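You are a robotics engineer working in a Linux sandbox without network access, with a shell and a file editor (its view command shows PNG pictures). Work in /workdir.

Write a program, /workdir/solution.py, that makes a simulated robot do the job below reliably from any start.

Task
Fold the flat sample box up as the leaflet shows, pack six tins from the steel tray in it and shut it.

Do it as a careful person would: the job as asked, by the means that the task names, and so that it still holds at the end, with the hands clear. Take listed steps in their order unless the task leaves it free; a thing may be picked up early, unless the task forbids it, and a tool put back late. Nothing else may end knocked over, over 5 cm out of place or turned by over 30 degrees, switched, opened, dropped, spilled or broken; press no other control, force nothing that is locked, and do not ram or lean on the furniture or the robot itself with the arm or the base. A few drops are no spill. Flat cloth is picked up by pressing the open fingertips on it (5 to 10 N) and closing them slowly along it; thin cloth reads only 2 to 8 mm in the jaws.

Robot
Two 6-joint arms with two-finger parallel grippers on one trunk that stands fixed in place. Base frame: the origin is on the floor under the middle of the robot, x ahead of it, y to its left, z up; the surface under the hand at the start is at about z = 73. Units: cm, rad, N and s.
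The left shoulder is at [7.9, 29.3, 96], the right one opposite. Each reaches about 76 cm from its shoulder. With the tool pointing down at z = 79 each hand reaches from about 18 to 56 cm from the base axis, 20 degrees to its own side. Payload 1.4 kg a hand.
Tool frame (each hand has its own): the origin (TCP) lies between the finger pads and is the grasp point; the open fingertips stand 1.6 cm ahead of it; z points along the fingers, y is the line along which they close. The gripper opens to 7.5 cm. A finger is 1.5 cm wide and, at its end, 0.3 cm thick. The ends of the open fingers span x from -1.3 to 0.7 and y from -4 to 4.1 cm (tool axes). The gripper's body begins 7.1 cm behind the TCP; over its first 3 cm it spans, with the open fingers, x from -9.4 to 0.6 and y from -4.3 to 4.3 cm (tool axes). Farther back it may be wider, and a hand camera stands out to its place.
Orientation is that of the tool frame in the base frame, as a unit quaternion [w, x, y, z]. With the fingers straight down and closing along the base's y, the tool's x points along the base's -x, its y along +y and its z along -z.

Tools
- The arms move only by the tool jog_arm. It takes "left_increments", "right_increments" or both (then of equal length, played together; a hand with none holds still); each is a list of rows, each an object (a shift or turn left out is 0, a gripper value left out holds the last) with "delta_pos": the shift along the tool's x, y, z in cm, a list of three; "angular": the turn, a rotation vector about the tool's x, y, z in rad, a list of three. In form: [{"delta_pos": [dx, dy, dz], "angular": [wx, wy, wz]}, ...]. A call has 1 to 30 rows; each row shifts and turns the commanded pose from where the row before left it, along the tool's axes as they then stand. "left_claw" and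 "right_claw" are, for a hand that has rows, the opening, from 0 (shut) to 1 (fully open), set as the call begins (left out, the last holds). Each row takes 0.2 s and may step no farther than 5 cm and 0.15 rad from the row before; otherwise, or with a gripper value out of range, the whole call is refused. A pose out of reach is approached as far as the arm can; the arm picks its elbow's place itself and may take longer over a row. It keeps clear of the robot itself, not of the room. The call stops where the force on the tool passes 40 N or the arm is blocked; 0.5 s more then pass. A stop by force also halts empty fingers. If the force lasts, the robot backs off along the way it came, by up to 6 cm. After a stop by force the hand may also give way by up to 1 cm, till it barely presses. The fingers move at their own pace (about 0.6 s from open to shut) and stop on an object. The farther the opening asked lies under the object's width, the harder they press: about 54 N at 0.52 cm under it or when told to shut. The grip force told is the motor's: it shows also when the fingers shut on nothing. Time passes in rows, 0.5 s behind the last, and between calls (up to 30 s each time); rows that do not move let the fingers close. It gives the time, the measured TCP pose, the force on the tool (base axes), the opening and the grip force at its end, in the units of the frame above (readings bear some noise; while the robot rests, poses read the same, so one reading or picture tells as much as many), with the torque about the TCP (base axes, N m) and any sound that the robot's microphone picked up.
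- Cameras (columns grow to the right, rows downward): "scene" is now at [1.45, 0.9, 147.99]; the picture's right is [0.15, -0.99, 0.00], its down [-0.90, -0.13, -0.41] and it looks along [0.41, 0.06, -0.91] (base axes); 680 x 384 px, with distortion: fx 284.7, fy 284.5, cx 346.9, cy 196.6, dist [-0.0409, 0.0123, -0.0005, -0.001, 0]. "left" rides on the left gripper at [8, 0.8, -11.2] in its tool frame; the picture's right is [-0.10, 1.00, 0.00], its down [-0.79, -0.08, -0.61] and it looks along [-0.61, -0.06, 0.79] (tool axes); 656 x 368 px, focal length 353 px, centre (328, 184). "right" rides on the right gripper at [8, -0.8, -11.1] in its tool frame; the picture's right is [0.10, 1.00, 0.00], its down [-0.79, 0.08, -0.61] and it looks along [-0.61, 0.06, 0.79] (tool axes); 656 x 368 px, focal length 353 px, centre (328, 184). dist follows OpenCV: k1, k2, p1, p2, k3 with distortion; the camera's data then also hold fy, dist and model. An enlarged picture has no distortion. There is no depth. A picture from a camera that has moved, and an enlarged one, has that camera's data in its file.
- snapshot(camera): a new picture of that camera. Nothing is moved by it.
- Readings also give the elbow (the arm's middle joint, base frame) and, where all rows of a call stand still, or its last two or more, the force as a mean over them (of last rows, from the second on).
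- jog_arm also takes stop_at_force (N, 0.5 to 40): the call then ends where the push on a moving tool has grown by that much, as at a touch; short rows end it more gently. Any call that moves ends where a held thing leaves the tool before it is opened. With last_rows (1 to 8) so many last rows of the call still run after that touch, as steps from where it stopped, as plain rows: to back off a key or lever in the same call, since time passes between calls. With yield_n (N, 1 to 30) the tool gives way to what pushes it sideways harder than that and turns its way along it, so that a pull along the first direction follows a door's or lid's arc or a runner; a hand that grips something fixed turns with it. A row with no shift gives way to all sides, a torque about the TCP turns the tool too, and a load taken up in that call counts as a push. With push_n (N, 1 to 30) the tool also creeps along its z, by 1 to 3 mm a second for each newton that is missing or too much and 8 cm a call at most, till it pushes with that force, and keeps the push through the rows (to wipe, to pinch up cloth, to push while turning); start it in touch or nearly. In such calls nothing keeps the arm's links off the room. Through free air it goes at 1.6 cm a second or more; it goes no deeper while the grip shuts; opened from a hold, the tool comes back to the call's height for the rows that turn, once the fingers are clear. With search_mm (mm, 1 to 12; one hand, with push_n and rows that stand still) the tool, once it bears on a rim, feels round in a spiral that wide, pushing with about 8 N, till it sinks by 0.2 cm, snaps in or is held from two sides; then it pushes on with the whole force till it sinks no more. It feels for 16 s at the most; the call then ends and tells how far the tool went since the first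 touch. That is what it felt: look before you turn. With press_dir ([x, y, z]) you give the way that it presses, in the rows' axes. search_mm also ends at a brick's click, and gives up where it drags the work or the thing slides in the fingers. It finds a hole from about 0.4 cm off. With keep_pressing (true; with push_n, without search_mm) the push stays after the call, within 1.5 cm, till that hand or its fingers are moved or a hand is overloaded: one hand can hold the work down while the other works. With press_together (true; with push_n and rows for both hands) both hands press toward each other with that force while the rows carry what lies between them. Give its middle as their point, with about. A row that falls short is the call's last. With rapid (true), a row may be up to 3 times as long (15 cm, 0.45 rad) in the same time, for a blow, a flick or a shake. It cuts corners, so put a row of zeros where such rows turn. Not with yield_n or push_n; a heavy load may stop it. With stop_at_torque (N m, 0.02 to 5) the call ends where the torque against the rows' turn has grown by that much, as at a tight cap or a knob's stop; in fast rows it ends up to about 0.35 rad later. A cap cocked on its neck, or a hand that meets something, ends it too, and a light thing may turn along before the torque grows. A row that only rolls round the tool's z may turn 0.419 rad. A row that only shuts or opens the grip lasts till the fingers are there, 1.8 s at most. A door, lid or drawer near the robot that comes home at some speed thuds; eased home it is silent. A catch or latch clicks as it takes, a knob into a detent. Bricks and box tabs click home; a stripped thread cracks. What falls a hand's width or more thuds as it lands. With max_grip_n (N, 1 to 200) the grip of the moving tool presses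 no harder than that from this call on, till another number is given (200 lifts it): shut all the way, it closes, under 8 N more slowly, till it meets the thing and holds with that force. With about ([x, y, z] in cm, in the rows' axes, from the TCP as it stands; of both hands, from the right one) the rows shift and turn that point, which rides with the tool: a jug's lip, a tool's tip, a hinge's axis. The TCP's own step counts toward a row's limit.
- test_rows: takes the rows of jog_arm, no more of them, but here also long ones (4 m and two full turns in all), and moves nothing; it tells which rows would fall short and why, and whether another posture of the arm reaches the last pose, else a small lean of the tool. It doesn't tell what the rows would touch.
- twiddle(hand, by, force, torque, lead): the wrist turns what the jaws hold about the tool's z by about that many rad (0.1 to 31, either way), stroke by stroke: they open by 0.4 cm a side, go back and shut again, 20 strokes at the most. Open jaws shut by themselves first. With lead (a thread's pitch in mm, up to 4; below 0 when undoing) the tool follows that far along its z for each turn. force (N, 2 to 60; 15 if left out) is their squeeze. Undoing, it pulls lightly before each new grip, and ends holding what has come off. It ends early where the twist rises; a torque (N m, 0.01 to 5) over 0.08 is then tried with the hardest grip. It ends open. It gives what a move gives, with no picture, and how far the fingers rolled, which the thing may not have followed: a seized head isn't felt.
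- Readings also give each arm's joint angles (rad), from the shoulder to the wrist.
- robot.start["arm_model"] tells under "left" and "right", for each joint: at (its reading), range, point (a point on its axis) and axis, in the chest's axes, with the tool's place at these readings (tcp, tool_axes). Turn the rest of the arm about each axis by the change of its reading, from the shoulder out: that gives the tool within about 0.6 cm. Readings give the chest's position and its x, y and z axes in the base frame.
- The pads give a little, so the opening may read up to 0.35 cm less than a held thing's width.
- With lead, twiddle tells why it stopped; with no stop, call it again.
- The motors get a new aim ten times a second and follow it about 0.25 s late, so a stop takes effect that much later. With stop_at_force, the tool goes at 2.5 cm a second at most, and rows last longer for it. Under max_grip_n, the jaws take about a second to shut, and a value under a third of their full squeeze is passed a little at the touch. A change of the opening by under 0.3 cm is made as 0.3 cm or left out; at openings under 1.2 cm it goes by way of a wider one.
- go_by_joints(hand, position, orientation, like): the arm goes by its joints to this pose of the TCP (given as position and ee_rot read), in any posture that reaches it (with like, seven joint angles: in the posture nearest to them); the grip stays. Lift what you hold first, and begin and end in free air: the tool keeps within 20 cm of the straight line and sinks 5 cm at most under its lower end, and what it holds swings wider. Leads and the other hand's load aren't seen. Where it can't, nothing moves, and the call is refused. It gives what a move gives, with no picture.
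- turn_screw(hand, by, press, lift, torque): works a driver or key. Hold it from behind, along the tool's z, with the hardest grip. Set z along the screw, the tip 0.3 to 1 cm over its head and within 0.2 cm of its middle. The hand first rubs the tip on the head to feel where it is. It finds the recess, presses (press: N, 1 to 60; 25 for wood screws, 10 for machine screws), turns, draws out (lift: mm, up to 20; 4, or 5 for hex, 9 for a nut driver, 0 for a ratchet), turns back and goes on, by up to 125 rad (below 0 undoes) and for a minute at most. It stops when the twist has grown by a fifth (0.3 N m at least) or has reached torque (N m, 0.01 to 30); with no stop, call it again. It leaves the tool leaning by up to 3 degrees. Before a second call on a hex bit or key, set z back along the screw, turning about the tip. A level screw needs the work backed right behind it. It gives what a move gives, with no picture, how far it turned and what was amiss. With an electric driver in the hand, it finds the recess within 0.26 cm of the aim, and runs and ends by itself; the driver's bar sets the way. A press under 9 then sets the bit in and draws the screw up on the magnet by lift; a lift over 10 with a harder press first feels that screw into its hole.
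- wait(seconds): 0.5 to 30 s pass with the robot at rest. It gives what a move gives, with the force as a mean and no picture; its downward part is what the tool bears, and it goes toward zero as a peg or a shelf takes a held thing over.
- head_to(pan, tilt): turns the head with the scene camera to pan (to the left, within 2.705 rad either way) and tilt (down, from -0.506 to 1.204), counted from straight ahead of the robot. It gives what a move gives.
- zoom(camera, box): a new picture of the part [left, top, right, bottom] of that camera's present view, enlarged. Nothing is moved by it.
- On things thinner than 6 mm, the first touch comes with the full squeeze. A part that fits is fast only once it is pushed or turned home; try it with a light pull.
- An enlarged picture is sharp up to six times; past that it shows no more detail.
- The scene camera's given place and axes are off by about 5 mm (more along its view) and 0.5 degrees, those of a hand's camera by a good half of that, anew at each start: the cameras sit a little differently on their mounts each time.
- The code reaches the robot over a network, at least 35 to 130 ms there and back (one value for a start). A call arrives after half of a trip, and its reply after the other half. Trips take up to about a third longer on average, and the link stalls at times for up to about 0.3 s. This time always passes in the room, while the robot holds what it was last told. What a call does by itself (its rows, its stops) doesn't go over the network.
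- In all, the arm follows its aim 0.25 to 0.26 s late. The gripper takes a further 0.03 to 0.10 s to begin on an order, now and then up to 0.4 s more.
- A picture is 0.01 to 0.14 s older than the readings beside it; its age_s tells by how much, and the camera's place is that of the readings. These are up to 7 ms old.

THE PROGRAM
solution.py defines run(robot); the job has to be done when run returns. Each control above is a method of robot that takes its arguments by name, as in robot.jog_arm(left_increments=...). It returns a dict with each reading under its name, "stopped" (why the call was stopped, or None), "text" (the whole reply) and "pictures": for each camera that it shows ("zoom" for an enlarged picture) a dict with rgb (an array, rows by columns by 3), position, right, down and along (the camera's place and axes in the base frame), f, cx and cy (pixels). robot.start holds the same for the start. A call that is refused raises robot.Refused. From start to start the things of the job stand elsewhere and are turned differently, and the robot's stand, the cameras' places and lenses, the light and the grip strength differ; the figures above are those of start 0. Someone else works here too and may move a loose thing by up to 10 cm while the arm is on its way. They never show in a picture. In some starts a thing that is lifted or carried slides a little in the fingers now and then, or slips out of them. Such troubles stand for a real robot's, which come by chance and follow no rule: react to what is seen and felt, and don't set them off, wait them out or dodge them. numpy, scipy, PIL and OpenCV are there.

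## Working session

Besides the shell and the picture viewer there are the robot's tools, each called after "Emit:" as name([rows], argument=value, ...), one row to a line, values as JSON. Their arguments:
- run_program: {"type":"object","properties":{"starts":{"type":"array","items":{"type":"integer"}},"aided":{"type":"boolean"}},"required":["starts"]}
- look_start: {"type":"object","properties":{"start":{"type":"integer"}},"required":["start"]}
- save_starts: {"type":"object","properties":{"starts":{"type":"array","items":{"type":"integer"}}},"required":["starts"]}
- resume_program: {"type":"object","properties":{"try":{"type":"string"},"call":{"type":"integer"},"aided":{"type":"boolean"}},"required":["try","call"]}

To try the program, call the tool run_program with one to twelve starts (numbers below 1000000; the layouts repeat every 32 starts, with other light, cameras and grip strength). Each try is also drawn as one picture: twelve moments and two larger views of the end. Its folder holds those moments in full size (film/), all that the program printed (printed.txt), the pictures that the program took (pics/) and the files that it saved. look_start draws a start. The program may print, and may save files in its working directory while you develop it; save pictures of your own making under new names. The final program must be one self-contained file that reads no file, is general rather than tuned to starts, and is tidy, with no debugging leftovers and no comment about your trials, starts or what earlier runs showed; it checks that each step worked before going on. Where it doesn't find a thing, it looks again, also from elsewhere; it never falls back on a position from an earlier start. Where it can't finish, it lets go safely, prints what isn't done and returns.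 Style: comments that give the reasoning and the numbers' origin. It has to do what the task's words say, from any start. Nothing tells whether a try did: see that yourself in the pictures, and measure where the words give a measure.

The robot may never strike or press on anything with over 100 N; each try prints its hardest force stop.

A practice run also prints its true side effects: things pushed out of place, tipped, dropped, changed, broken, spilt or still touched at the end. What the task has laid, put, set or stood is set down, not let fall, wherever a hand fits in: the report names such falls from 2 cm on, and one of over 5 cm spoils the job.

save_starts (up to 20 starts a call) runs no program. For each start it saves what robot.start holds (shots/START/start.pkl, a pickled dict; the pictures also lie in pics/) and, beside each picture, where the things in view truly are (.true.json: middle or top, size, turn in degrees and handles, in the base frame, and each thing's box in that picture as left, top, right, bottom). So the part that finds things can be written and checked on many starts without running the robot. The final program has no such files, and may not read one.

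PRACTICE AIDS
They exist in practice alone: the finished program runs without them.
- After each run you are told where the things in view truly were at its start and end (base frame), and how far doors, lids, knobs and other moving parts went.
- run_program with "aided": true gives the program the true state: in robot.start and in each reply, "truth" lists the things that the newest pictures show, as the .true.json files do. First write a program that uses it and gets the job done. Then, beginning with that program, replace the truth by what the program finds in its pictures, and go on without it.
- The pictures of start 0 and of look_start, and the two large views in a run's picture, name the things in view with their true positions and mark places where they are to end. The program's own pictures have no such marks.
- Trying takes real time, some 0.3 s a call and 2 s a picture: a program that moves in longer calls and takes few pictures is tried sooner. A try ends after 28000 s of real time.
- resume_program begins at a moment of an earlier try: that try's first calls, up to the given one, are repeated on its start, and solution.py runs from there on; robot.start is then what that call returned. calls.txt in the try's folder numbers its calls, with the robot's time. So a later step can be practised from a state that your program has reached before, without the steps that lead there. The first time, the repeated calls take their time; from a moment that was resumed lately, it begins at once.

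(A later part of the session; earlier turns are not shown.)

```bash
cd /workdir && cat dev/src/i_tins.py dev/src/j_job.py dev/src/e_zroom.py
```

```text
# ---------------------------------------------------------------- the tins
TIN_OPEN, TIN_LOOSE = 6.6, 5.1  # the opening to take a tin, and to let it go among others
OVER_TINS, OVER_WALLS = 3.3, 6.4  # how high a tin is carried


class Packer(Hands):
    def tin_grips(self, box, middle, opening, rise):
        """For each hand and tilt about the jaws' line, the best way round to hold a tin here: {(hand, tilt): (merit, pose)}."""
        stages, grips = [Stage(opening, self.folded(box), ("table", "floor", "near back ear", "far back ear"))] * 3, {}
        for tilt in (0, 15, -15, 28, -28, 40, -40):
            turns = np.array([jaw_turn(rot(Z * yaw) @ X, 0, 1, tilt) for yaw in rad(np.arange(0, 360, 10))])
            down = frames_of(turns, middle + (0.3 + abs(tilt) / 200) * Z - turns @ TIN_GRIP)
            poses = np.stack([frame(p=height * Z) @ down for height in (rise, rise / 2, 0)], 1)
            for hand in HANDS:
                # A negative tilt also lowers the camera, which then sees the lid at a slant.
                found = self.choose(hand, poses, stages, np.full(len(down), max(tilt / 100, -tilt / 60)))
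                if found:
                    grips[hand, tilt] = found[0], down[found[1]]
        return grips

    def free_spots(self):
        packed = np.reshape(self.room.packed, (-1, 3))
        return np.delete(SPOTS, linear_sum_assignment(cdist(packed, SPOTS))[1], 0)

    def plan_packing(self, box):
        """A spot and a grip for each loose tin that can be had: (tin, hand, pick, opening, spot, place in the box frame)s.

        The grips are good in any order, but for tins that stand badly in the box: those come first.
        """
        room, spots, places = self.room, self.free_spots(), []
        packed, loose = room.packed, room.loose
        astray = [NET["floor"].outside(apply(inverse(self.world.box()), tin)) < 0 for tin in loose]
        room.loose = [tin for tin, inside in zip(loose, astray) if not inside]
        for k, spot in enumerate(spots):
            room.packed = [*packed, *np.delete(spots, k, 0)]
            places.append(self.tin_grips(box, apply(box, spot), TIN_LOOSE, OVER_WALLS) if all(places) else {})
        room.packed, room.loose = packed, loose
        if not all(places):
            return None
        openings = [TIN_LOOSE + 0.4 if inside else TIN_OPEN for inside in astray]
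        picks = [self.tin_grips(box, tin, opening, 5) for tin, opening in zip(loose, openings)]
        options = [[max(((pick[key][0] + place[key][0], key) for key in pick if key in place), default=(-99, None))
                    for place in places] for pick in picks]
        plan = []
        for n, k in zip(*linear_sum_assignment([[merit for merit, _ in row] for row in options], maximize=True)):
            key = options[n][k][1]
            if key:
                plan.insert(0 if astray[n] else len(plan), (loose[n], key[0], picks[n][key][1], openings[n], spots[k], inverse(box) @ places[k][key][1]))
        return plan

    def tins_near(self, view, middle, reach):
        """The tins that a hand's view shows at about this place and height, nearest first."""
        found = find_tins(view, self.world.camera(view), middle[2] + TIN_HEIGHT / 2, middle[:2] - reach - 3, [2 * reach + 6] * 2, 0.1)
        return sorted((at for at, score in found if score > 0.55), key=lambda at: np.linalg.norm(at - middle))

    def take_tin(self, tin, hand, pick, opening):
        """Gives the tin's middle in the tool frame."""
        self.park(OTHER[hand])
        self.travel(hand, shifted(pick, 5 * Z), opening)
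        seen = self.tins_near(self.snap(hand), tin, 3)
        if not seen:
            raise Trouble("a tin is not where it was")
        pick = shifted(pick, seen[0] - tin)
        self.move(hand, shifted(pick, OVER_TINS * Z), speed=8)
        self.steer({hand: pick})
        if self.force(hand)[2] > 12:
            raise Trouble("a finger came down on something")
        self.set_jaws(hand, 0, 45, rows=5)
        inside = apply(inverse(self.world.tool(hand)), seen[0]) * [1, 0, 1]
        self.room.loose = [other for other in self.room.loose if other is not tin]
        self.carrying[hand] = pick
        self.move(hand, shifted(pick, OVER_TINS * Z), speed=8)
        self.feel_tin(hand)
        return inside

    def feel_tin(self, hand):
        if not -0.7 < self.world.opening[hand] - 2 * TIN_RADIUS < 0.4:
            del self.carrying[hand]
            raise Trouble("the tin is not in the jaws")

    def carry(self, hand, goal):
        """Take a tin to a pose above the box, level, and no higher than it must go."""
        frames, start = self.world.frames(), self.here(hand)
        poses = np.array([between(start, goal, share) for share in np.linspace(0, 1, 17)])
        tins = poses[:, :3, 3] + poses[:, :3, :3] @ TIN_GRIP
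        near_box = NET["floor"].outside(apply(inverse(frames["floor"]), tins)) < 6.5
        poses[:, 2, 3] = np.where(np.maximum.accumulate(near_box), goal[2, 3], start[2, 3])
        stages = [Stage(2 * TIN_RADIUS, frames, other=self.balls(OTHER[hand]))] * len(poses)
        if self.room.spare(hand, poses[None], stages)[0] > 0:
            self.move(hand, poses, speed=16)
        else:
            self.move(hand, shifted(start, (OVER_WALLS - OVER_TINS) * Z))
            self.travel(hand, goal)
        self.feel_tin(hand)

    def note_packed(self, view):
        """Correct the places of the packed tins that this view shows."""
        box = self.world.box()
        for at in apply(inverse(box), np.reshape(self.tins_near(view, apply(box, SPOTS.mean(0)), 9), (-1, 3))):
            for k, middle in enumerate(self.room.packed):
                if np.linalg.norm(at - middle) < 1.5:
                    self.room.packed[k] = at

    def set_tin(self, hand, inside, spot, place):
        self.carry(hand, shifted(self.world.box() @ place, OVER_WALLS * Z))
        view = self.check(hand)
        self.note_packed(view)
        # The jaws draw a tin a little as they shut, and it may slide in them on the way.
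        tool = self.world.tool(hand)
        for seen in self.tins_near(view, apply(tool, inside), 1.5)[:1]:
            if np.linalg.norm(seen - apply(tool, inside)) < 2:
                inside = apply(inverse(tool), seen) * [1, 0, 1]
        for other in self.room.packed:  # give way to a neighbour that stands off its spot
            spot = spot + unit(spot - other) * np.clip(2 * TIN_RADIUS + 0.7 - np.linalg.norm(spot - other), 0, 0.4)
        down = self.world.box() @ shifted(place, spot - apply(place, inside))
        self.move(hand, [shifted(down, OVER_WALLS * Z), shifted(down, OVER_TINS * Z)], speed=8)
        self.steer({hand: shifted(down, 0.8 * Z)})
        if self.force(hand)[2] > 12:
            raise Trouble("the tin came down on something")
        self.steer({hand: shifted(down, -0.2 * Z)}, speed=5)
        self.feel_tin(hand)
        self.room.packed.append(apply(inverse(self.world.box()) @ self.world.tool(hand), inside) * [1, 1, 0] + spot * Z)
        self.set_jaws(hand, TIN_LOOSE, rows=2)
        del self.carrying[hand]
        self.move(hand, shifted(down, OVER_WALLS * Z), speed=12)

    def put_back(self, hand):
        """After a mishap: set a tin down where it was taken."""
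        pick = self.carrying[hand]
        here = self.here(hand)
        high = max(pick[2, 3] + OVER_WALLS - here[2, 3], 0) * Z
        self.move(hand, [shifted(here, high), shifted(pick, OVER_WALLS * Z), shifted(pick, 0.8 * Z)])
        self.steer({hand: pick}, speed=5)
        self.set_jaws(hand, TIN_LOOSE + 0.5)
        del self.carrying[hand]
        self.move(hand, shifted(pick, OVER_WALLS * Z))

    def pack(self):
        """Carry the loose tins to the free spots, and count them again."""
        self.survey()
        if not self.room.loose:
            raise Trouble("no loose tin is to be seen")
        for tin, hand, pick, opening, spot, place in self.arrange(self.plan_packing):
            self.set_tin(hand, self.take_tin(tin, hand, pick, opening), spot, place)
        self.survey()


# ---------------------------------------------------------------- the job
class Unfinished(Exception):
    """A step could not be done, so those after it can't be either."""


SHUT = {"back": 88, "lid": 93, "flap": 87}  # the lid's top then lies level on the walls


class Job(Packer):
    def __init__(self, robot):
        super().__init__(robot)
        self.tab_presses = 0

    def pursue(self, what, attempt, measure, wanted, least, tries):
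        """Attempt a step till the measure of it is as wanted. The least will do, if one more attempt doesn't better it."""
        spare = 1
        for _ in range(tries):
            if measure() >= wanted or measure() >= least and not spare:
                return
            try:
                enough = measure() >= least
                attempt()
                spare -= enough
            except Trouble as trouble:
                print(f"While {what}: {trouble}.")
                self.recover()
        if measure() < least:
            raise Unfinished(what)

    def recover(self):
        """Let go of everything and look afresh."""
        for _ in range(3):
            with suppress(Trouble):
                self.let_go()
                for hand in list(self.carrying):
                    self.put_back(hand)
                return self.survey()
        raise Unfinished("finding the box")

    def begin(self):
        self.play({hand: [self.command(hand, PARKED[hand])] for hand in HANDS}, 20)
        self.survey()

    def fold_in_jaws(self, name):
        parts = ("rim", "inner") if name == "rim" else (name,)
        plan = self.arrange(lambda box: self.plan_pinch(box, name, self.angle(*parts)))
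        top = plan.states[-1][2]
        if name == "rim":  # two creases in a row spring back twice as far
            self.expect({"rim": 0.75 * rest_after(top - YIELD), "inner": 0.25 * rest_after(top - YIELD)})
        elif name in SIDES and top > 130:  # pressed home, which bends its ears back a little
            self.expect({name: 82, f"{name} front ear": -8, f"{name} back ear": -8})
        else:
            self.expect({name: rest_after(top)})
        self.pinch(plan)
        self.look(plan.hand)

    def raise_side(self, name):
        # A side stands after three goes, from these angles; the box is first put where all can be reached.
        if self.angle(name) < FLAT:
            for _ in range(2):
                if not self.shift_box(lambda box: all(self.plan_pinch(box, name, rest) for rest in (0, 17, 36)), settle=True):
                    break
        self.fold_in_jaws(name)

    def fold_ear(self, name):
        turn, place = self.arrange(lambda box: self.plan_ear(box, name, 165))
        self.hold(OTHER[turn.hand], place, 18)
        self.expect({name: 80, NET[name].parent: 84})
        self.turn(turn)
        self.look(turn.hand)

    def front_progress(self):
        """0: the front wall is flat; 1: its end is lifted; 2: it leans; 3: its top is bent over; 4: it is doubled."""
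        front, bend = self.angle("front"), self.angle("rim", "inner")
        if front > 80 and bend > 160:
            return 4
        if front > 20 and bend > 40:
            return 3
        return 2 if front > 28 else 1 if bend > 14.5 else 0

    def scoop_front(self):
        push, place = self.arrange(self.plan_scoop)
        self.hold(OTHER[push.hand], place, 22)
        self.expect({"front": 42, "rim": self.angle("rim") + 3, "inner": self.angle("inner") + 2})
        poses = self.push(push)
        self.move(push.hand, [*poses[-2:], shifted(poses[-1], 3 * Z + self.world.box()[:3, 1])])
        self.look(push.hand)

    def bend_front(self):
        turn = self.arrange(lambda box: self.plan_bend(box, 112))
        self.unhold(OTHER[turn.hand])
        self.expect({"front": self.angle("front") - 5, "rim": 43, "inner": 8})
        self.turn(turn)
        self.look(turn.hand)

    def roll_front(self):
        push, place = self.arrange(self.plan_roll)
        self.hold(OTHER[push.hand], place, 22)
        square = dict.fromkeys(("near", "far", "near front ear", "far front ear"), 89)
        self.expect({"front": 90, "rim": 76, "inner": 103, **square}, {"front": 50, "rim": 50, "inner": 40, **square})
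        self.roll(push)
        self.look(push.hand)

    def double_front(self):
        (lambda: self.fold_in_jaws("rim"), self.scoop_front, self.bend_front, self.roll_front)[self.front_progress()]()

    def seat_tabs(self):
        """Press on the wall's top till both tabs have clicked: in the middle first, then over each tab."""
        point = np.array([[(0, 5.3, -5.3)[self.tab_presses % 3], 7.25, WALL_HEIGHT + 0.1]])
        hand, place = self.arrange(lambda box: self.plan_press(box, point, DOUBLE_WALL))
        self.expect({"front": 89, "rim": 87, "inner": 92})
        self.press(hand, place, (10, 18, 26, 33))
        self.tab_presses += 1
        self.look(hand)

    def flatten_ear(self, name):
        push, place = self.arrange(lambda box: self.plan_flatten(box, name))
        self.hold(OTHER[push.hand], place, 14)
        self.expect({name: 93})
        poses = self.push(push)
        self.move(push.hand, [*poses[-3:], shifted(poses[-1], 5 * Z)], speed=8)
        self.look(push.hand)

    def lid_progress(self):
        """0: the back wall lies flat; 1: it leans; 2: the lid is ajar with its flap inside; 3: it is shut."""
        slope = self.angle("back", "lid")
        if self.angle("flap") > 70 and slope > 160:
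            return 3 if slope > 175 else 2
        return int(self.angle("back") > 25)

    def lift_lid(self):
        turn, place = self.arrange(self.plan_lift)
        self.hold(OTHER[turn.hand], place, 20)
        self.expect({"back": 37, "lid": 0, "flap": self.angle("flap")})
        self.turn(turn)

    def close_lid(self):
        push, place, tuck = self.arrange(self.plan_close)
        self.hold(tuck.hand, place, 16)
        flap = self.angle("flap")
        self.expect(SHUT, {"back": 87, "lid": 80, "flap": 85}, {"back": 87, "lid": 88, "flap": flap}, {"back": 50, "lid": 53, "flap": flap})
        self.close(push, tuck)

    def press_lid(self):
        points = apply(self.folded(np.eye(4))["lid"], [[u, FLAP_V + 2, 0] for u in (0, 3, -3)])
        hand, place = self.arrange(lambda box: self.plan_press(box, points, ("lid", "flap")))
        self.expect(SHUT)
        self.press(hand, place, (10, 14))

    def shut_lid(self):
        (self.lift_lid, self.close_lid, self.press_lid)[self.lid_progress()]()
        self.survey()

    def steps(self):
        """The job in the leaflet's order: what is being done, the attempt, its measure, the wanted and least measure, the tries."""
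        def by_angle(what, attempt, name, *rest):
            return what, lambda: attempt(name), lambda: self.angle(name), *rest

        ears = [f"{side} {end} ear" for end in ("back", "front") for side in ("far", "near")]
        return [("finding the box", self.begin, lambda: bool(self.first_sight), 1, 1, 2),
                *(by_angle(f"raising the {name} side", self.raise_side, name, 76, 66, 11) for name in SIDES),
                *(by_angle(f"folding the {name} in", self.fold_ear, name, 70, 60, 5) for name in ears),
                ("doubling the front wall", self.double_front, self.front_progress, 4, 4, 14),
                ("locking the tabs", self.seat_tabs, lambda: self.tab_presses >= (1 if self.clicks >= 2 else 3), 1, 1, 6),
                # Wings and flap can only be creased against the table, so before the back wall rises.
                *(by_angle(f"folding the {name} in", self.fold_in_jaws, name, 86, 80, 10) for name in ("far wing", "near wing")),
                by_angle("folding the flap in", self.fold_in_jaws, "flap", 42, 36, 8),
                *(by_angle(f"pressing the {name} home", self.flatten_ear, name, 87, 80, 4) for name in ears[:2]),
                ("packing the tins", self.pack, lambda: len(self.room.packed), TIN_COUNT, TIN_COUNT, 8),
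                ("shutting the lid", self.shut_lid, self.lid_progress, 3, 3, 9)]


def run(robot):
    job = Job(robot)
    steps = job.steps()
    try:
        while steps:
            job.pursue(*steps[0])
            steps.pop(0)
        print("The box is folded, holds six tins and is shut.")
    except Unfinished as step:
        print(f"Failed at {step}. Not done: " + "; ".join(what for what, *_ in steps) + ".")
        job.let_go()
    for hand in HANDS:
        with suppress(Trouble):
            job.park(hand)


# ---------------------------------------------------------------- keeping clear
def finger_section(z):
    """A finger's slanted edge (x) and its thickness at this z."""
    zs, slanted, _, thick = np.array(FINGER[::-1]).T
    return np.interp(z, zs, slanted), np.interp(z, zs, thick)


def build_balls():
    """Balls that cover the hand: x, y, z, radius, room to keep, and which jaw carries them (or 0)."""
    balls = []
    for z in (1.45, 0.9, 0.3, -0.4, -1.2, -2.1, -3.1, -4.3, -5.6):
        slanted, thick = finger_section(z)
        radius = thick / 2
        for x in np.linspace(slanted + radius, 0.7 - radius, 2 + int((0.7 - slanted) / max(1.0, thick))):
            balls += [(x, side * radius, z, radius, 0.25 + 0.05 * (1.6 - z), side) for side in (1, -1)]
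    balls += [(x, y, -8.3, 1.9, 0.8, 0) for x in (-7.6, -5.3, -3.1, -0.9) for y in (-3, 0, 3)]
    balls += [(-4.4, 0, -12.5, 3.4, 1.2, 0), (-4.4, 0, -16.6, 4.3, 1.5, 0), (8.1, 0, -12.4, 3.5, 1.2, 0),
              (1, 0, -13.5, 1.7, 1.2, 0), (4, 0, -13.5, 1.7, 1.2, 0)]
    return np.array(balls)


HAND_BALLS = build_balls()
LINK_RADII = np.array([6, 6, 6, 6.5, 5.5, 5, 5, 5, 5])
RADII = np.r_[HAND_BALLS[:, 3], LINK_RADII]
KEEP = np.r_[HAND_BALLS[:, 4], np.full(len(LINK_RADII), 1.5)]
ON_FINGER = np.r_[HAND_BALLS[:, 5] != 0, np.zeros(len(LINK_RADII), bool)]
AT_TIP = np.r_[HAND_BALLS[:, 2] > 0, np.zeros(len(LINK_RADII), bool)]
ON_HAND = np.arange(len(RADII)) < len(HAND_BALLS)
# The robot stops its arms well short of each other and of its body; test_rows tells by how much.
APART = RADII + np.r_[np.where(HAND_BALLS[:-5, 5] != 0, 1.25, 1.5), 1.25, 3.5, 1, 1, 1, np.full(len(LINK_RADII), 2.1)]
BULKY = (RADII > 0.7) | (np.r_[HAND_BALLS[:, 2], LINK_RADII * 0] > 1)
ROBOT_BODY = [Slab([(-20, -52), (16.5, -52), (16.5, 52), (-20, 52)], 82.5, 91),  # the plate that carries the arms
              Slab([(-8, -8), (8, -8), (8, 8), (-8, 8)], 0, 160)]  # the trunk and the head's mast


def arm_balls(hand, poses, q, opening):
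    """The centres of the balls that cover hand and arm, for any number of poses."""
    local = HAND_BALLS[:, :3] + np.outer(HAND_BALLS[:, 5], Y) * opening / 2
    on_hand = np.einsum("...ij,nj->...ni", poses[..., :3, :3], local) + poses[..., None, :3, 3]
    out = np.stack([np.cos(q[..., 0]), SIGN[hand] * np.sin(q[..., 0]), 0 * q[..., 0]], -1)
    shoulder = arm_base(hand) + SHOULDER_OUT * out + SHOULDER_Z * Z
    lean, slope = q[..., 1:2], q[..., 1:2] + q[..., 2:3] - FOREARM_BEND
    elbow = shoulder + UPPER_ARM * (np.sin(lean) * out + np.cos(lean) * Z)
    wrist = elbow + FOREARM * (np.sin(slope) * out + np.cos(slope) * Z)
    links = [shoulder + t * (elbow - shoulder) for t in (0.25, 0.5, 0.75, 1)] + [elbow + t * (wrist - elbow) for t in np.linspace(0.2, 1, 5)]
    return np.concatenate([on_hand, np.stack(links, -2)], -2)


class Stage:
    """One moment of a move: the jaws' opening, the panels' places, what the fingers may touch, and the other arm's balls."""

    def __init__(self, opening, frames, touched=(), other=None):
        self.opening, self.frames, self.touched, self.other = opening, frames, touched, other


BEST_PLACE = (41, -21, 6)  # x, y and yaw at which the arms' kinematics allow every step


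class Room:
    """The table's front edge and the things that stand about."""

    def __init__(self):
        self.put_edge(0)
        self.offsets = dict.fromkeys(HANDS, 0.0)  # of the arms' joints
        self.tray, self.tray_parts, self.standing = None, [], []
        self.loose = []  # the middles of the tins that are yet to be packed
        self.packed = []  # and of those that are, in the box frame

    def put_edge(self, edge):
        self.edge, self.table = edge, Slab([(edge, -150), (200, -150), (200, 150), (edge, 150)], 0, TABLE_Z)

    def put_tray(self, pose):
        """The tray measures 24 by 16 cm, and its rim is 1.2 cm high."""
        def slab(x, y, height):
            return Slab(apply(pose, box_corners(x, y, (0,))[[0, 1, 3, 2]])[:, :2], TABLE_Z, TABLE_Z + height)

        self.tray, self.tray_parts = pose, [slab((-12, 12), (-8, 8), TRAY_FLOOR)]
        for s in (1, -1):
            self.tray_parts += [slab((11.6 * s, 12 * s), (-8, 8), 1.2), slab((-12, 12), (7.6 * s, 8 * s), 1.2)]

    def obstacles(self):
        return [*self.standing, *self.tray_parts, *map(Drum, self.loose)]

    def has_room_for(self, frames, gap):
        """Would the box lie safely on the table like this, and clear of the other things?"""
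        outline = place_cuts(frames, np.arange(0, len(CUT_PANEL), 4))[0]
        floor = apply(frames["floor"], [[0, 0, 0], [0, -6, 0]])  # the lid draws the weight 6 cm back
        return floor[0, 0] > self.edge + 6 + gap and floor[1, 0] > self.edge + 3 + gap and \
            all(slab.distance(outline).min() > gap for slab in self.obstacles())

    def places(self, yaws):
        """Poses for the box on the table, beginning with those where both hands reach it best."""
        grid = np.array(list(product(np.arange(36.5, 51, 1.5), np.arange(-31.5, 0, 1.5), yaws)))
        away = np.linalg.norm((grid - BEST_PLACE) / [2, 2.5, 9], axis=1)
        return [frame(rot(Z * rad(yaw)), [x, y, TABLE_Z]) for x, y, yaw in grid[np.argsort(away)]]

    def reach(self, hand, poses):
        return arm_angles(hand, poses, self.offsets[hand])

    def spare(self, hand, poses, stages):
        """For each candidate's poses (one per stage): the least room to spare, in cm.

        A twentieth of a radian to a joint's limit counts as a centimetre.
        """
        q, room = self.reach(hand, poses)
        steady = np.abs(np.diff(q, axis=1)).max((1, 2), initial=0) < 2.5
        spare = np.where(steady, 20 * room.min(1) - 1, -9.0)
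        for k, stage in enumerate(stages):
            live = np.flatnonzero(spare > 0)
            balls = arm_balls(hand, poses[live, k], q[live, k], stage.opening)
            gaps = np.where(ON_FINGER & ("table" in stage.touched), 9, self.table.distance(balls))
            for slab in self.obstacles():
                gaps = np.minimum(gaps, slab.distance(balls))
            for middle in self.packed:
                gap = Drum(apply(stage.frames["floor"], middle)).distance(balls)
                gaps = np.minimum(gaps, np.where(AT_TIP & ("tin" in stage.touched), 9, gap))
            for slab in ROBOT_BODY:
                gaps = np.minimum(gaps, np.where(ON_HAND, slab.distance(balls), 99))
            for name, panel in NET.items():
                gap = panel.distance(apply(inverse(stage.frames[name]), balls))
                gaps = np.minimum(gaps, np.where(ON_FINGER & (name in stage.touched), 9, gap))
            spare[live] = np.minimum(spare[live], (gaps - RADII - KEEP).min(1))
            if stage.other is not None and len(live):
                theirs = stage.other.reshape(-1, len(RADII), 3)[:, BULKY]
                apart = cdist(balls[:, BULKY].reshape(-1, 3), theirs.reshape(-1, 3)) - np.tile(APART[BULKY], len(theirs))
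                spare[live] = np.minimum(spare[live], (apart.min(1).reshape(len(live), -1) - APART[BULKY]).min(1))
        return spare


def leanings(tilts, bearings=12, rolls=12):
    """Tool orientations: each tilt from straight down, toward every bearing, at every roll."""
    down = np.diag([-1.0, 1, -1])
    return np.array([rot(rad(tilt) * np.array([np.cos(b), np.sin(b), 0])) @ rot(Z * roll) @ down
                     for tilt in tilts for b in np.linspace(0, 2 * np.pi, bearings if tilt else 1, endpoint=False)
                     for roll in np.linspace(0, 2 * np.pi, rolls, endpoint=False)])


def slant(turns):
    return np.arccos(-turns[..., 2, 2].clip(-1, 1))


def frames_of(turns, places):
    poses = np.zeros(np.broadcast_shapes(turns.shape[:-2], np.shape(places)[:-1]) + (4, 4))
    poses[..., :3, :3], poses[..., :3, 3], poses[..., 3, 3] = turns, places, 1
    return poses


def finger_edges(opening, sides=(1, -1)):
    """Points along the four long edges of the fingers, in the tool frame."""
    z = np.arange(1.6, -6.2, -0.25)
    slanted, thick = finger_section(z)
    return np.vstack([np.column_stack([x, side * (opening / 2 + y), z])
                      for side in sides for x in (slanted, 0 * z + 0.7) for y in (0 * z, thick)])


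def touching(turns, place, name, point, face, opening=0.0, sides=(1, -1)):
    """Tool poses with the fingertips at a point of a panel, drawn back till they just touch it.

    Place is the panel's frame, and face is 1 for its upper face and -1 for its underside.
    Also gives how far up the finger the touch may come, if angles are off by 5 degrees.
    """
    tip = np.array([0, np.mean(sides) * (opening / 2 + 0.14), TIP])
    local = finger_edges(opening, sides) - tip
    edges = local @ np.swapaxes(place[:3, :3].T @ turns, 1, 2) + [*point, 0]
    depths = np.where(NET[name].outside(edges) < 0, -face * edges[..., 2], -9)
    up = -local[(depths - 0.09 * local[:, 2]).argmax(1), 2]
    seat = np.array([*point, CARD * (face > 0)]) + np.outer(face * np.maximum(depths.max(1), 0), Z)
    return frames_of(turns, apply(place, seat) - turns @ tip), up
```

```bash
cd /workdir && cat dev/src/h_skills.py
```

```text
# ---------------------------------------------------------------- ways of handling card
YIELD, SET = 15.0, 0.6  # a crease keeps this share of what it was bent beyond so many degrees
STANDING = 45  # a side at a greater angle can be taken by its faces
FLAT = 12  # a panel lifted by fewer degrees has its edge within a centimetre of the table


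def rest_after(angle):
    return SET * max(angle - YIELD, 0)


def points_on(*panels):
    """Places for a fingertip on flat panels, 1.5 cm or more from their edges."""
    grid = np.mgrid[-7.5:8:2.5, -29.8:18:2.5].reshape(2, -1).T
    points = np.vstack([grid[NET[name].outside(grid) < -1.5] for name in panels])
    return np.column_stack([points, np.full(len(points), CARD)])


SIDES = ("near", "far")
# The panels that are folded in the jaws: the length from crease to edge, the
# farthest that they are bent, and the places along the crease, the best first.
PINCHED = {"near": (4.97, 138, (0, 2.5, -2.5)), "far": (4.97, 138, (0, 2.5, -2.5)), "rim": (5.34, 98, (2.7, -2.7)),
           "near wing": (4.14, 172, (-21.3, -19.5, -23)), "far wing": (4.14, 172, (-21.3, -19.5, -23)), "flap": (4.2, 93, (0, 3, -3))}
DOUBLE_WALL = ("front", "rim", "inner", "near front ear", "far front ear")
WALL_HEIGHT = 5.3
WALL_TOP = np.array([[u, 7.3, WALL_HEIGHT] for u in (0, 3, -3, 6, -6)])  # places for a fingertip on it, once it is locked
# The back wall's and the lid's angles once the wings have entered; the wings' roots then hold the back wall against its ears.
SHUTTING = [(87, 65), (86, 70), (86, 75), (86, 80), (86, 84), (87, 93)]
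TUCK_V = 6.2  # the inner wall's face is at 6.8


def front_shape(front, bend):
    """The creases' angles for a bend at the front wall's top: its first crease takes most of it, up to a right angle."""
    inner = max(min(0.35 * bend, 21), bend - 92)
    return {"front": front, "rim": bend - inner, "inner": inner}


def jaw_turn(out, lean, flip, skew):
    """Tool axes with the jaws closing across a crease; a positive lean points the fingers outward."""
    z = np.sin(rad(lean)) * out - np.cos(rad(lean)) * Z
    y = flip * (np.cos(rad(lean)) * out + np.sin(rad(lean)) * Z)
    return np.column_stack([np.cross(y, z), y, z]) @ rot(Y * rad(skew))


def pinch_states(rest, length, top):
    """One fold of a panel in the jaws: the anchor's distance from the crease, and (lean, opening, angle)s.

    The inner fingertip is pressed on the parent panel, the outer pad takes the
    panel's edge. Under 28 degrees the edge sticks to the pad and leaning the hand
    lifts it. Above that it slides, so shutting lays the panel against the pad,
    and from there the outer fingertip can roll it down toward the anchor.
    """
    reach, height = length * np.cos(rad(rest)), length * np.sin(rad(rest))
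    back = min(OPEN - reach - (0.4 if rest < FLAT else 0.6), length + 0.9)
    first = -2.3 if rest < FLAT else 2.0  # a flat edge needs the outer tip down on the table
    states = [(first, back + reach, rest)]
    if rest < 28:
        for lean in np.linspace(first, 30 if rest < FLAT else 42, 5)[1:]:
            slope = np.arcsin(min((height + 0.1 + back * np.sin(rad(lean))) / length, 0.85))
            states.append((lean, back * np.cos(rad(lean)) + length * np.cos(slope), lean + deg(slope)))
            if states[-1][2] > top:
                break
        return back, states
    # The jaws are quicker than the arm, so they never shut while the hand leans: that would ram the outer tip down.
    lean = np.clip(top - 90, first, 40 if back > 4.3 else 30)
    states += [(first, back + 0.5, 86), (lean, back + 0.5, 86 + 0.6 * lean), (lean, back * np.cos(rad(lean)) + CARD / 2, lean + 90)]
    if back > 4.3 and top > lean + 94:
        top = min(top, deg(np.arccos(max((0.1 - back) / length, -1))))
        for angle in np.linspace(lean + 90, top, 2 + int((top - lean - 90) / 14))[1:]:
            across, up = rolled_tip(back, lean, angle)
            states.append((deg(np.arctan2(up, across)), np.hypot(up, across), angle))
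    return back, states


def rolled_tip(back, lean, angle):
    """Where the outer fingertip is, seen from the anchor, when it has rolled the panel on from lying on the leaning pad."""
    lever = back * np.sin(rad(lean))
    return (back + lever * np.cos(rad(angle)) + CARD / 2 * np.sin(rad(angle)),
            lever * np.sin(rad(angle)) - CARD / 2 * (1 + np.cos(rad(angle))))


class Pinch:
    """The plan of one such fold."""

    def __init__(self, name, back, states, hand, along, flip, skew):
        self.name, self.back, self.states = name, back, states
        self.hand, self.along, self.flip, self.skew = hand, along, flip, skew

    def anchor(self, box):
        panel = NET[self.name]
        return apply(box, panel.pivot + self.along * np.abs(panel.axis) - self.back * panel.outward + CARD / 2 * Z)

    def pose(self, box, lean, opening, lift=0.0):
        turn = jaw_turn(box[:3, :3] @ NET[self.name].outward, lean, self.flip, self.skew)
        corner = 0.05 - 0.65 * np.sign(self.skew)
        return frame(turn, self.anchor(box) + lift * Z - turn @ [corner, -self.flip * opening / 2, TIP])


class Push:
    """The plan of a push: the tool's poses and the push's directions in the box frame."""

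    def __init__(self, merit, hand, poses, stages, normals):
        self.merit, self.hand, self.poses, self.stages, self.normals = merit, hand, poses, stages, normals


class Hands(Eyes):
    def choose(self, hand, poses, stages, cost, batch=250):
        """The best candidate by its cost and its room to spare: (merit, index), or None."""
        q, room = self.room.reach(hand, poses)
        cost = cost + 0.15 * np.abs(q[:, 0] - self.world.joints[hand]).max(1)
        order = [k for k in np.argsort(cost) if room[k].min() > 0.05]
        best = None
        for first in range(0, len(order), batch):
            some = np.array(order[first:first + batch])
            if best and best[0] > 1 - cost[some[0]] - 0.3:
                break
            spare = self.room.spare(hand, poses[some], stages)
            merit = np.where(spare > 0, np.minimum(spare, 1) - cost[some], -np.inf)
            if np.isfinite(merit.max()):
                best = max(best or (-np.inf,), (merit.max(), some[merit.argmax()]))
        return best

    def angle(self, *names):
        return sum(self.world.angles()[name] for name in names)

    def folded(self, box, **changes):
        return panel_frames({**self.world.angles(), **changes}, box)

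    def plan_pinch(self, box, name, rest):
        """The best way to fold a panel on from the angle at which it rests."""
        length, top, places = PINCHED[name]
        pair = ("rim", "inner") if name == "rim" else (name,)
        back, states = pinch_states(rest, length, top)
        touched = ("table", NET[name].parent, *(other for other in NET if CARRIED[name][list(NET).index(other)]))
        keys = [(states[0][0], OPEN, rest, length + 1.5), (states[0][0], OPEN, rest, 0)] + [(*state, 0) for state in states[-3:]]
        stages = [Stage(opening, self.folded(box, **{part: angle / len(pair) for part in pair}), touched)
                  for _, opening, angle, _ in keys]
        best = None
        for hand in HANDS:
            plans = [Pinch(name, back, states, hand, along, flip, skew)
                     for along in places for flip in (1, -1) for skew in (0, 12, -12, 25, -25)]
            plans = [plan for plan in plans if plan.anchor(box)[0] > self.room.edge + 1.5]
            if plans:
                poses = np.array([[plan.pose(box, lean, opening, lift) for lean, opening, _, lift in keys] for plan in plans])
                cost = np.array([abs(plan.skew) / (12 if rest < FLAT else 30) + 0.03 * abs(plan.along - places[0]) for plan in plans])
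                found = self.choose(hand, poses, stages, cost)
                if found and (best is None or found[0] > best[0]):
                    best = found[0], plans[found[1]]

    def pinch(self, plan):
        hand, (first, width, rest), length = plan.hand, plan.states[0], PINCHED[plan.name][0]
        claw, press = hand + "_claw", plan.name in SIDES and plan.states[-1][2] > 130
        hover = length * np.sin(rad(rest)) + 1.5
        self.unhold(OTHER[hand])
        self.approach(hand, plan.pose(np.eye(4), first, OPEN, hover), OPEN)
        box = self.world.box()
        anchor, start = plan.anchor(box), plan.pose(box, first, OPEN)
        # The anchor holds by friction, about half of its load; a flat edge needs the most squeeze.
        force, squeeze = (26 if plan.name == "flap" else 22, 16) if rest < FLAT else (26, 9) if rest < 28 else (22, 12)
        self.move(hand, [shifted(start, hover * Z), shifted(start, 0.6 * Z)], speed=7)
        inward = -box[:3, :3] @ NET[plan.name].outward
        found = self.bear_down(hand, start, anchor, force, (inward, 2.0) if rest < FLAT else None) @ inverse(start)

        def pressing(lean, opening, load, beside=0.0):
            return self.command(hand, found @ plan.pose(box, lean, opening), -load * Z, anchor - beside * inward)

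        if rest < 28:
            # The first touch passes the limit by some 5 N, which would drag the anchor.
            self.set_jaws(hand, width - 1.2, squeeze if rest < FLAT else 5)
            self.play({hand: [pressing(lean, opening, force) for lean, opening, _ in plan.states[1:]]}, 8,
                      **{claw: (plan.states[-1][1] - 2.5) / OPEN}, max_grip_n=squeeze)
        else:
            lean, opening, _ = plan.states[2]
            self.play({hand: [pressing(first, opening, force)] * 2}, 7, **{claw: opening / OPEN}, max_grip_n=squeeze)
            self.play({hand: [pressing(share * lean, opening, force) for share in (0.4, 0.7, 1)]}, 7)
            for lean, opening, angle in plan.states[3:]:
                self.play({hand: [pressing(lean, opening, 24 if angle < 135 else 28, 0.5)] * 2}, 6,
                          **{claw: (opening - 0.12) / OPEN}, max_grip_n=20)
            # From 138 degrees a side's ears wedge on the card; the outer tip alone presses it on to about 150.
            for angle, tilt, load in ((150, 20, 20), (158, 12, 26), (166, 4, 30)) if press else ():
                across, up = rolled_tip(plan.back, 40, angle)
                pose, goal = found @ plan.pose(box, tilt, opening), apply(found, anchor - across * inward + up * Z)
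                pose = shifted(pose, goal - apply(pose, [0, plan.flip * opening / 2, TIP]))
                self.play({hand: [self.command(hand, pose, load * (0.15 * inward - Z), goal)] * 2}, 5)
        # The jaws ease off before the anchor lets go, or the springing panel would drag the card along.
        # They are quicker than the arm, so opening all the way at once would ram the lower tip down.
        lean, eased = 30 if press else plan.states[-1][0], min(self.world.opening[hand] + 1.2, OPEN)
        self.play({hand: [pressing(lean - 4, eased, 8)]}, 25, **{claw: eased / OPEN})
        self.play({hand: [pressing(min(lean, 20), OPEN, 5), pressing(4, OPEN, 4), pressing(4, OPEN, 0),
                          self.command(hand, plan.pose(box, 4, OPEN, length + 1.5))]}, 14, **{claw: 1.0})

    def plan_hold(self, box, hand, points, stages, touched=(), moves=()):
        """At which of these points (box frame) this hand can press, near the floor's middle and clear of the other hand's work."""
        away = np.linalg.norm(points[:, :2] * [2, 1], axis=1)
        points = apply(box, points)
        points, away = (a[points[:, 0] > self.room.edge + 2.5] for a in (points, away))
        turns = leanings((0, 15, 30, 42), 12, 8)
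        tips = finger_edges(0)
        heights = turns[:, 2] @ tips.T
        bearing = heights < heights.min(1, keepdims=True) + 0.02
        lowest = bearing @ tips / bearing.sum(1, keepdims=True)
        turns, lowest = turns[lowest[:, 2] > 1.5], lowest[lowest[:, 2] > 1.5]
        down = frames_of(turns, points[:, None] - np.einsum("cij,cj->ci", turns, lowest)).reshape(-1, 4, 4)
        cost = np.arccos(-down[:, 2, 2].clip(-1, 1)) + 0.04 * np.repeat(away, len(turns))
        poses = np.repeat(down[:, None], len(stages) + 1, 1)
        poses[:, 0, 2, 3] += 3
        poses[:, len(stages) + 1 - len(moves):, :3, 3] += np.reshape(moves, (-1, 3)) @ box[:3, :3].T
        lying = [name for name in NET if all(stage.frames[name][2, 2] > 0.999 for stage in stages)]
        found = self.choose(hand, poses, [Stage(0, stage.frames, ("table", "tin", *lying, *touched), stage.other) for stage in stages[:1] + stages], cost)
        return found and (found[0], inverse(box) @ down[found[1]])

    def hold(self, hand, place, force):
        """Press the card on the table with shut fingers, at a pose given in the box frame, unless they do so already."""
        if hand in self.held and np.less(gap_between(self.held[hand], self.world.box() @ place), (1.2, 0.1)).all():
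            return
        self.unhold(OTHER[hand])
        self.approach(hand, shifted(place, 3 * Z), 0)
        pose = self.world.box() @ place
        self.move(hand, shifted(pose, 0.5 * Z), speed=7)
        self.held[hand] = self.bear_down(hand, pose, apply(pose, TIP * Z), force)

    def following(self, box, name, point, shapes, turns, openings, sides=(1, -1), touched=(), care=0.03):
        """Fingertips come down beside a panel and follow its outer face through some shapes.

        Turns holds, for each candidate, the tool's orientation in each shape. Gives
        the candidates' poses, the stages, the pushes' directions, and a cost for
        meeting the panel with the finger's side rather than its tip.
        """
        frames = [self.folded(box, **shape) for shape in shapes]
        turns = np.broadcast_to(turns, (len(turns), len(shapes), 3, 3))
        poses, up = (np.stack(column, 1) for column in
                        zip(*(touching(turns[:, k], at[name], name, point, -1, openings[k], sides) for k, at in enumerate(frames))))
        normals = [at[name][:3, 2] for at in frames]
        poses = np.concatenate([poses[:, :1], poses], 1)
        poses[:, :2, :3, 3] -= 1.2 * unit(normals[0] * [1, 1, 0])
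        lowest = (poses[:, 1, 2, :3] @ finger_edges(openings[0]).T).min(1) + poses[:, 1, 2, 3] - TABLE_Z
        poses[:, :2, 2, 3] += np.maximum(0.35 - lowest, 0)[:, None] + [2, 0]
        poses[:, 0, :3, 3] -= 3.5 * poses[:, 0, :3, 2]
        cost = (care * up).sum(1) + np.maximum(0.35 - lowest, 0)
        stages = [Stage(opening, at, (name, *touched)) for opening, at in zip(openings, frames)]
        stages[0].touched += ("table",)
        return poses, [Stage(openings[0], frames[0]), *stages], [normals[0], *normals], cost

    def best_push(self, box, hand, poses, stages, normals, cost):
        found = self.choose(hand, poses, stages, cost)
        return found and Push(found[0], hand, inverse(box) @ poses[found[1]], stages, np.array(normals) @ box[:3, :3])

    def sweep(self, box, push):
        return np.array([arm_balls(push.hand, pose, arm_angles(push.hand, pose)[0], stage.opening)
< truncated lines 252-355 >
....with_holder(box, [self.best_push(box, hand, poses, stages, normals[:-2], cost) for hand in HANDS], points_on("floor"))

    def plan_roll(self, box):
        """Open jaws go astride the front wall: one finger takes the inner wall over the ears and down, the other backs the wall."""
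        # The front wall's angle, the bend at its top, the share left of the first lean, and the opening.
        course = [(64, 66, 1, 4.4), (75, 78, 1, 4.4), (80, 92, 0.9, 4.2), (85, 110, 0.65, 3.7), (88, 130, 0.3, 3.2), (90, 150, 0, 2.4)]
        rest = self.angle("rim", "inner")
        shapes = [{}] + [front_shape(front, max(bend, rest + 12)) for front, bend, _, _ in course]
        square = dict.fromkeys(("near", "far", "near front ear", "far front ear"), 90)
        for shape in shapes[-4:]:  # by then the wall's top has pressed the ears down
            shape.update(square)
        options = [(first, last, skew) for first in (-42, -32) for last in (0, -7) for skew in (0, 12, -12, 22, -22)]
        cost = np.array([abs(first + 42) / 40 + abs(last) / 15 + abs(skew) / 70 for first, last, skew in options])
        done = self.folded(box, **front_shape(90, 180), **square)
        pushes = []
        for flip in (1, -1):
            turns = np.array([[jaw_turn(box[:3, 1], last + step[2] * (first - last), flip, skew) for step in course[:1] + course]
                              for first, last, skew in options])
            poses, stages, normals, _ = self.following(box, "inner", (0, 15.9), shapes, turns, [step[3] for step in course[:1] + course], (-flip,), DOUBLE_WALL)
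            shut = frames_of(turns[:, -1], apply(box, [0, 7.3, 1.4]) - TIP * turns[:, -1, :, 2])
            drawn = frames_of(turns[:, -1], shut[:, :3, 3] - 6 * turns[:, -1, :, 2])
            poses = np.concatenate([poses, shut[:, None], drawn[:, None]], 1)
            pushes += [self.best_push(box, hand, poses, stages + [Stage(1, done, DOUBLE_WALL), Stage(3, done, DOUBLE_WALL)], normals, cost) for hand in HANDS]
        return self.with_holder(box, pushes, points_on("floor"))

    def tin_tops(self):
        """Places to hold the packed box while its back rises: a hand on the front wall would let it tip."""
        return np.array(self.room.packed) + TIN_HEIGHT / 2 * Z

    def plan_lift(self, box):
        """One hand takes the lid by its flap and raises the back wall by it.

        The flap is sprung to stay about upright, since the arm can't follow it as it leans.
        """
        course = [(0, 0, 77), (10, 9, 58), (25, 11, 48), (45, 11, 42), (65, 11, 33), (80, 11, 27), (91, 11, 22), (66, 5, 36), (40, -1, 48)]
        shapes = [{}] + [dict(zip(("back", "lid", "flap"), step)) for step in course]
        plans = self.gripping(box, "flap", -Y, dict.fromkeys((1, -1), (0, -30.3)), shapes, 3.4)
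        return self.with_holder(box, plans, self.tin_tops())

    def lid_pushes(self, box, place, course):
        """Shut fingers push the lid, at a place along and from its crease, through a course of the back wall's and the lid's angles."""
        shapes = [{}] + [{"back": back, "lid": lid} for back, lid in course]
        shares = np.interp([0] + [back + lid for back, lid in course], (100, 170), (0, 1))
        options = [(first, flip, skew) for first in (45, 52, 37) for flip in (1, -1) for skew in (0, 15, -15, 30, -30)]
        turns = np.array([[jaw_turn(box[:3, 1], first + share * (30 - first), flip, skew) for share in shares] for first, flip, skew in options])
        poses, stages, normals, cost = self.following(box, "lid", (place[0], -RIM_V - place[1]), shapes, turns, [0] * len(shapes), touched=("flap",), care=0.01)
        cost += np.array([abs(skew) / 70 + abs(45 - first) / 30 for first, _, skew in options])
        return [self.best_push(box, hand, poses, stages, normals, cost) for hand in HANDS]

    def plan_close(self, box):
        """One hand pushes the lid shut; the other holds the front wall till the wings have entered, and then tucks the flap in."""
        angles = self.world.angles()
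        course = [(angles["back"] + share * (89 - angles["back"]), max(lid, angles["lid"])) for share, lid in ((0.33, 5), (0.66, 11), (1, 17), (1, 35), (1, 50))]
        best = None
        for along in (-2.5, 0):
            for push in filter(None, self.lid_pushes(box, (along, 8.5), course + SHUTTING)):
                first = Push(push.merit, push.hand, push.poses[:-len(SHUTTING)], push.stages[:-len(SHUTTING)], None)
                held, tuck = self.with_holder(box, [first], WALL_TOP, DOUBLE_WALL), self.plan_tuck(box, push, along)
                if held and tuck and (best is None or push.merit + tuck.merit > best[0]):
                    best = push.merit + tuck.merit, (push, held[1], tuck)

    def plan_tuck(self, box, push, middle):
        """The flat of an upright finger bends the flap in by its edge, and guides it down behind the front wall.

        Only the flap's spring and its rubbing on that wall keep the lid shut, so it is bent no farther than it must be.
        """
        def edge(back, lid, flap):
            return apply(self.folded(np.eye(4), back=back, lid=lid, flap=flap)["flap"], [0, FLAP_END, 0])

        flaps = np.arange(self.world.angles()["flap"], 120)
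        tucked = [flaps[np.argmax([edge(*step, flap)[1] < TUCK_V for flap in flaps])] for step in SHUTTING]
        steps = [(0, flaps[0])] * 2 + [(0, flaps[0] + share * (tucked[0] - flaps[0])) for share in (0.3, 0.6, 0.8, 1)] + list(enumerate(tucked))[1:]
        points = np.array([edge(*SHUTTING[k], flap) for k, flap in steps])
        points[:2] = points[2] * [1, 0, 1] + np.outer(points[0, 1] + np.array([3.5, 1.0]), Y)
        points[:, 2] = np.maximum(points[:, 2], WALL_HEIGHT + 2.1)
        points[-2:] += [[0, 2.5, 0.5], [0, 4, 3]]
        options = [(along, lean, flip, skew) for along in (0, 2.5, -2.5, 5, -5) for lean in (-10, -17) for flip in (1, -1) for skew in (0, 15, -15, 30, -30)]
        poses = []
        for along, lean, flip, skew in options:
            turn = jaw_turn(Y, lean, flip, skew)
            poses.append(box @ frames_of(turn, points + along * X - turn @ [0, -0.5 * flip, TIP - 1.5]))
        sweep = self.sweep(box, push)[-len(SHUTTING):]
        stages = [Stage(0, self.folded(box, back=SHUTTING[k][0], lid=SHUTTING[k][1], flap=flap), ("flap", "lid"), sweep[k]) for k, flap in steps]
        cost = np.array([abs(along - middle) / 10 + abs(lean + 10) / 25 + abs(skew) / 60 for along, lean, _, skew in options])
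        return self.best_push(box, OTHER[push.hand], np.array(poses), stages, [-box[:3, 1]] * len(stages), cost)

    def lead(self, push, steps):
        """Take a push through some of its steps."""
        hand, box = push.hand, self.world.box()
        for k in steps:
            pose, normal = box @ push.poses[k], box[:3, :3] @ push.normals[k]
            for _ in range(2):
                self.steer({hand: pose}, **{hand + "_claw": push.stages[k].opening / OPEN}, max_grip_n=30)
                lag = (apply(pose, TIP * Z) - apply(self.world.tool(hand), TIP * Z)) @ normal
                if lag < (0.35 if k == steps[-1] else 0.8):
                    break

    def push(self, push, last=None):
        """Run a push up to its last pose under load, or up to the one before last."""
        hand = push.hand
        self.approach(hand, push.poses[0], push.stages[0].opening)
        poses = self.world.box() @ push.poses
        self.move(hand, poses[:2], speed=7)
        self.lead(push, range(len(push.normals))[2:last])
        return poses

    def roll(self, push):
        """Roll the inner wall down, then shut the jaws on the double wall so that its tabs reach their slots."""
        hand = push.hand
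        shut, drawn = self.push(push)[-2:]
        self.unhold(OTHER[hand])
        self.move(hand, [shut] * 6, speed=5, opening=0, grip=50)
        self.set_jaws(hand, 3)
        self.move(hand, drawn, speed=8)

    def plan_press(self, box, points, touched):
        """A hand and its pose to press on one of these points (box frame)."""
        found = {hand: self.plan_hold(box, hand, points, [Stage(0, self.folded(box))], touched) for hand in HANDS}
        return max(((plan[0], hand, plan[1]) for hand, plan in found.items() if plan), key=lambda plan: plan[0], default=(0,))[1:]

    def press(self, hand, place, forces):
        self.hold(hand, place, forces[0])
        for force in forces[1:]:
            self.move(hand, [self.held[hand]] * 2, speed=4, push=-force * Z)
        self.unhold(hand)

    def close(self, push, tuck):
        """With the front wall held, push the lid over. The holder then lets go, and tucks the flap in as the lid comes down."""
        hand, other, first = push.hand, tuck.hand, len(push.poses) - len(SHUTTING)
        self.push(push, first)
        held, box = self.held.pop(other), self.world.box()
        self.move(other, [shifted(held, box[:3, :3] @ way) for way in ([0, 0, 0], [0, 1, 1.2], [0, 6, 2])], speed=8)
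        self.lead(push, [first])
        self.world = self.world.supposing(dict(zip(("back", "lid"), SHUTTING[0])))
        self.travel(other, box @ tuck.poses[0])
        self.check(other)
        box = self.world.box()
        self.move(other, box @ tuck.poses[1], speed=6)
        self.lead(tuck, range(2, 6))
        for k in (1, 2, 3):
            self.steer({hand: box @ push.poses[first + k], other: box @ tuck.poses[5 + k]}, speed=5)
        self.steer({hand: box @ push.poses[first + 3]}, speed=5)
        self.move(other, box @ tuck.poses[-2:], speed=7)
        self.lead(push, [first + 4, first + 5])
        down = box @ push.poses[-1]
        self.move(hand, [down, shifted(down, 3 * Z)], speed=4)
        self.move(hand, shifted(down, 12 * Z - 5 * box[:3, 1]), speed=8)

    def plan_drag(self, box, goal):
        """Shut fingers press on the floor panel and draw the flat box along: it slides more easily on the table than under them."""
        way, shares = (goal[:3, 3] - box[:3, 3]) @ box[:3, :3], (0.33, 0.66, 1)
        stages = [Stage(0, self.folded(between(box, goal, share))) for share in (0, *shares)]
        points = points_on("floor")
        points = points[np.minimum(apply(box, points), apply(goal, points))[:, 0] > self.room.edge + 3]
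        found = {hand: self.plan_hold(box, hand, points, stages, moves=np.outer(shares, way)) for hand in HANDS if len(points)}
        return max(((plan[0], hand, plan[1]) for hand, plan in found.items() if plan), key=lambda plan: plan[0], default=(0,))[1:]

    def drag(self, hand, place, goal):
        self.hold(hand, place, 12)
        way = goal[:3, 3] - self.world.box()[:3, 3]
        steps = 1 + int(np.linalg.norm(way) / 4)
        for _ in range(steps):  # the push is kept by feel; the arm gives about a centimetre to 12 N
            self.held[hand] = shifted(self.held[hand], way / steps + np.clip((self.force(hand)[2] - 13) / 12, -0.3, 0.3) * Z)
            self.move(hand, self.held[hand], speed=6, push=4 * unit(way) - 12 * Z)

    def plan_slide(self, box, goal):
        """A hand takes a standing side by its faces and slides the box to the goal."""
        angles, frames, best = self.world.angles(), self.folded(np.eye(4)), None
        course = [between(box, goal, share) for share in np.linspace(0, 1, 7)]
        for name in [name for name in SIDES if angles[name] > STANDING]:
            out = frames[name][:3, :3] @ NET[name].outward
            options = [(along, flip, skew) for along in (0, 3, -3) for flip in (1, -1) for skew in (0, 20, -20, 35, -35)]
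            grips = np.array([frame(axes(-out, flip * Y) @ rot(Y * rad(skew)),
                                    apply(frames[name], NET[name].pivot + 3.6 * NET[name].outward + along * Y))
                              for along, flip, skew in options])
            drawn = frame(p=4.5 * out) @ grips
            poses = np.stack([box @ drawn, *(at @ grips for at in course), goal @ drawn], 1)
            stages = [Stage(3.5, self.folded(at), (name,)) for at in (box, *course, goal)]
            for hand in HANDS:
                found = self.choose(hand, poses, stages, np.array([abs(skew) / 50 + abs(along) / 20 for along, _, skew in options]))
                if found and (best is None or found[0] > best[0]):
                    best = found[0], (hand, (grips[found[1]], drawn[found[1]]))

    def slide(self, hand, places, goal):
        grip, drawn = places
        self.unhold(OTHER[hand])
        self.approach(hand, drawn, 3.5)
        box = self.world.box()
        self.move(hand, [box @ drawn, box @ grip], speed=7)
        self.set_jaws(hand, 0, 25, rows=5)
        self.move(hand, [between(box, goal, share) @ grip for share in np.linspace(0, 1, 7)[1:]], speed=7)
        self.set_jaws(hand, 3.5)
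        self.move(hand, goal @ drawn, speed=8)

    def shift_box(self, suits, settle=False):
        """Take the box to the best place that suits. With settle it is left alone if it lies about as well already."""
        box, upright = self.world.box(), max(self.world.angles()[name] for name in SIDES) > STANDING
        plan, move = (self.plan_slide, self.slide) if upright else (self.plan_drag, self.drag)
        yaws = [deg(yaw_of(box)), *(np.arange(-15, 37, 7) if upright else ())]  # a drag can't turn it
        goals = (goal for goal in self.room.places(yaws) if self.room.has_room_for(self.folded(goal), 1.2))
        for goal in islice(goals, 150):
            if np.less(gap_between(box, goal), (2.5, rad(7)) if settle else (1, rad(2))).all():
                if settle and suits(box):
                    break
            elif all(self.room.has_room_for(self.folded(between(box, goal, share)), -0.2) for share in (0.2, 0.4, 0.6, 0.8)):
                way = suits(goal) and plan(box, goal)
                if way:
                    move(*way, goal)
                    self.world.put_box(goal, 1.5)
                    self.survey()
                    return True
        return False

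    def let_go(self):
        """After a mishap: ease off, open the jaws a little and draw back along the fingers."""
        for hand in sorted(set(HANDS) - set(self.carrying), key=lambda hand: hand in self.held):
            tool, opening = self.world.tool(hand), self.world.opening[hand]
            self.held.pop(hand, None)
            if gap_between(tool, PARKED[hand])[0] > 5:
                with suppress(Trouble):
                    self.move(hand, [tool] * 3, opening=opening + 1.6 if opening > 0.1 else 0)
                with suppress(Trouble):
                    self.draw_back(hand, tool)

    def arrange(self, planner):
        """A plan for a step. Where the box lies badly for it, it is first moved to a better place."""
        for _ in range(3):
            plan = planner(self.world.box())
            if plan:
                return plan
            if not self.shift_box(planner):
                break
        raise Trouble("the hands can't reach the box for this")
```

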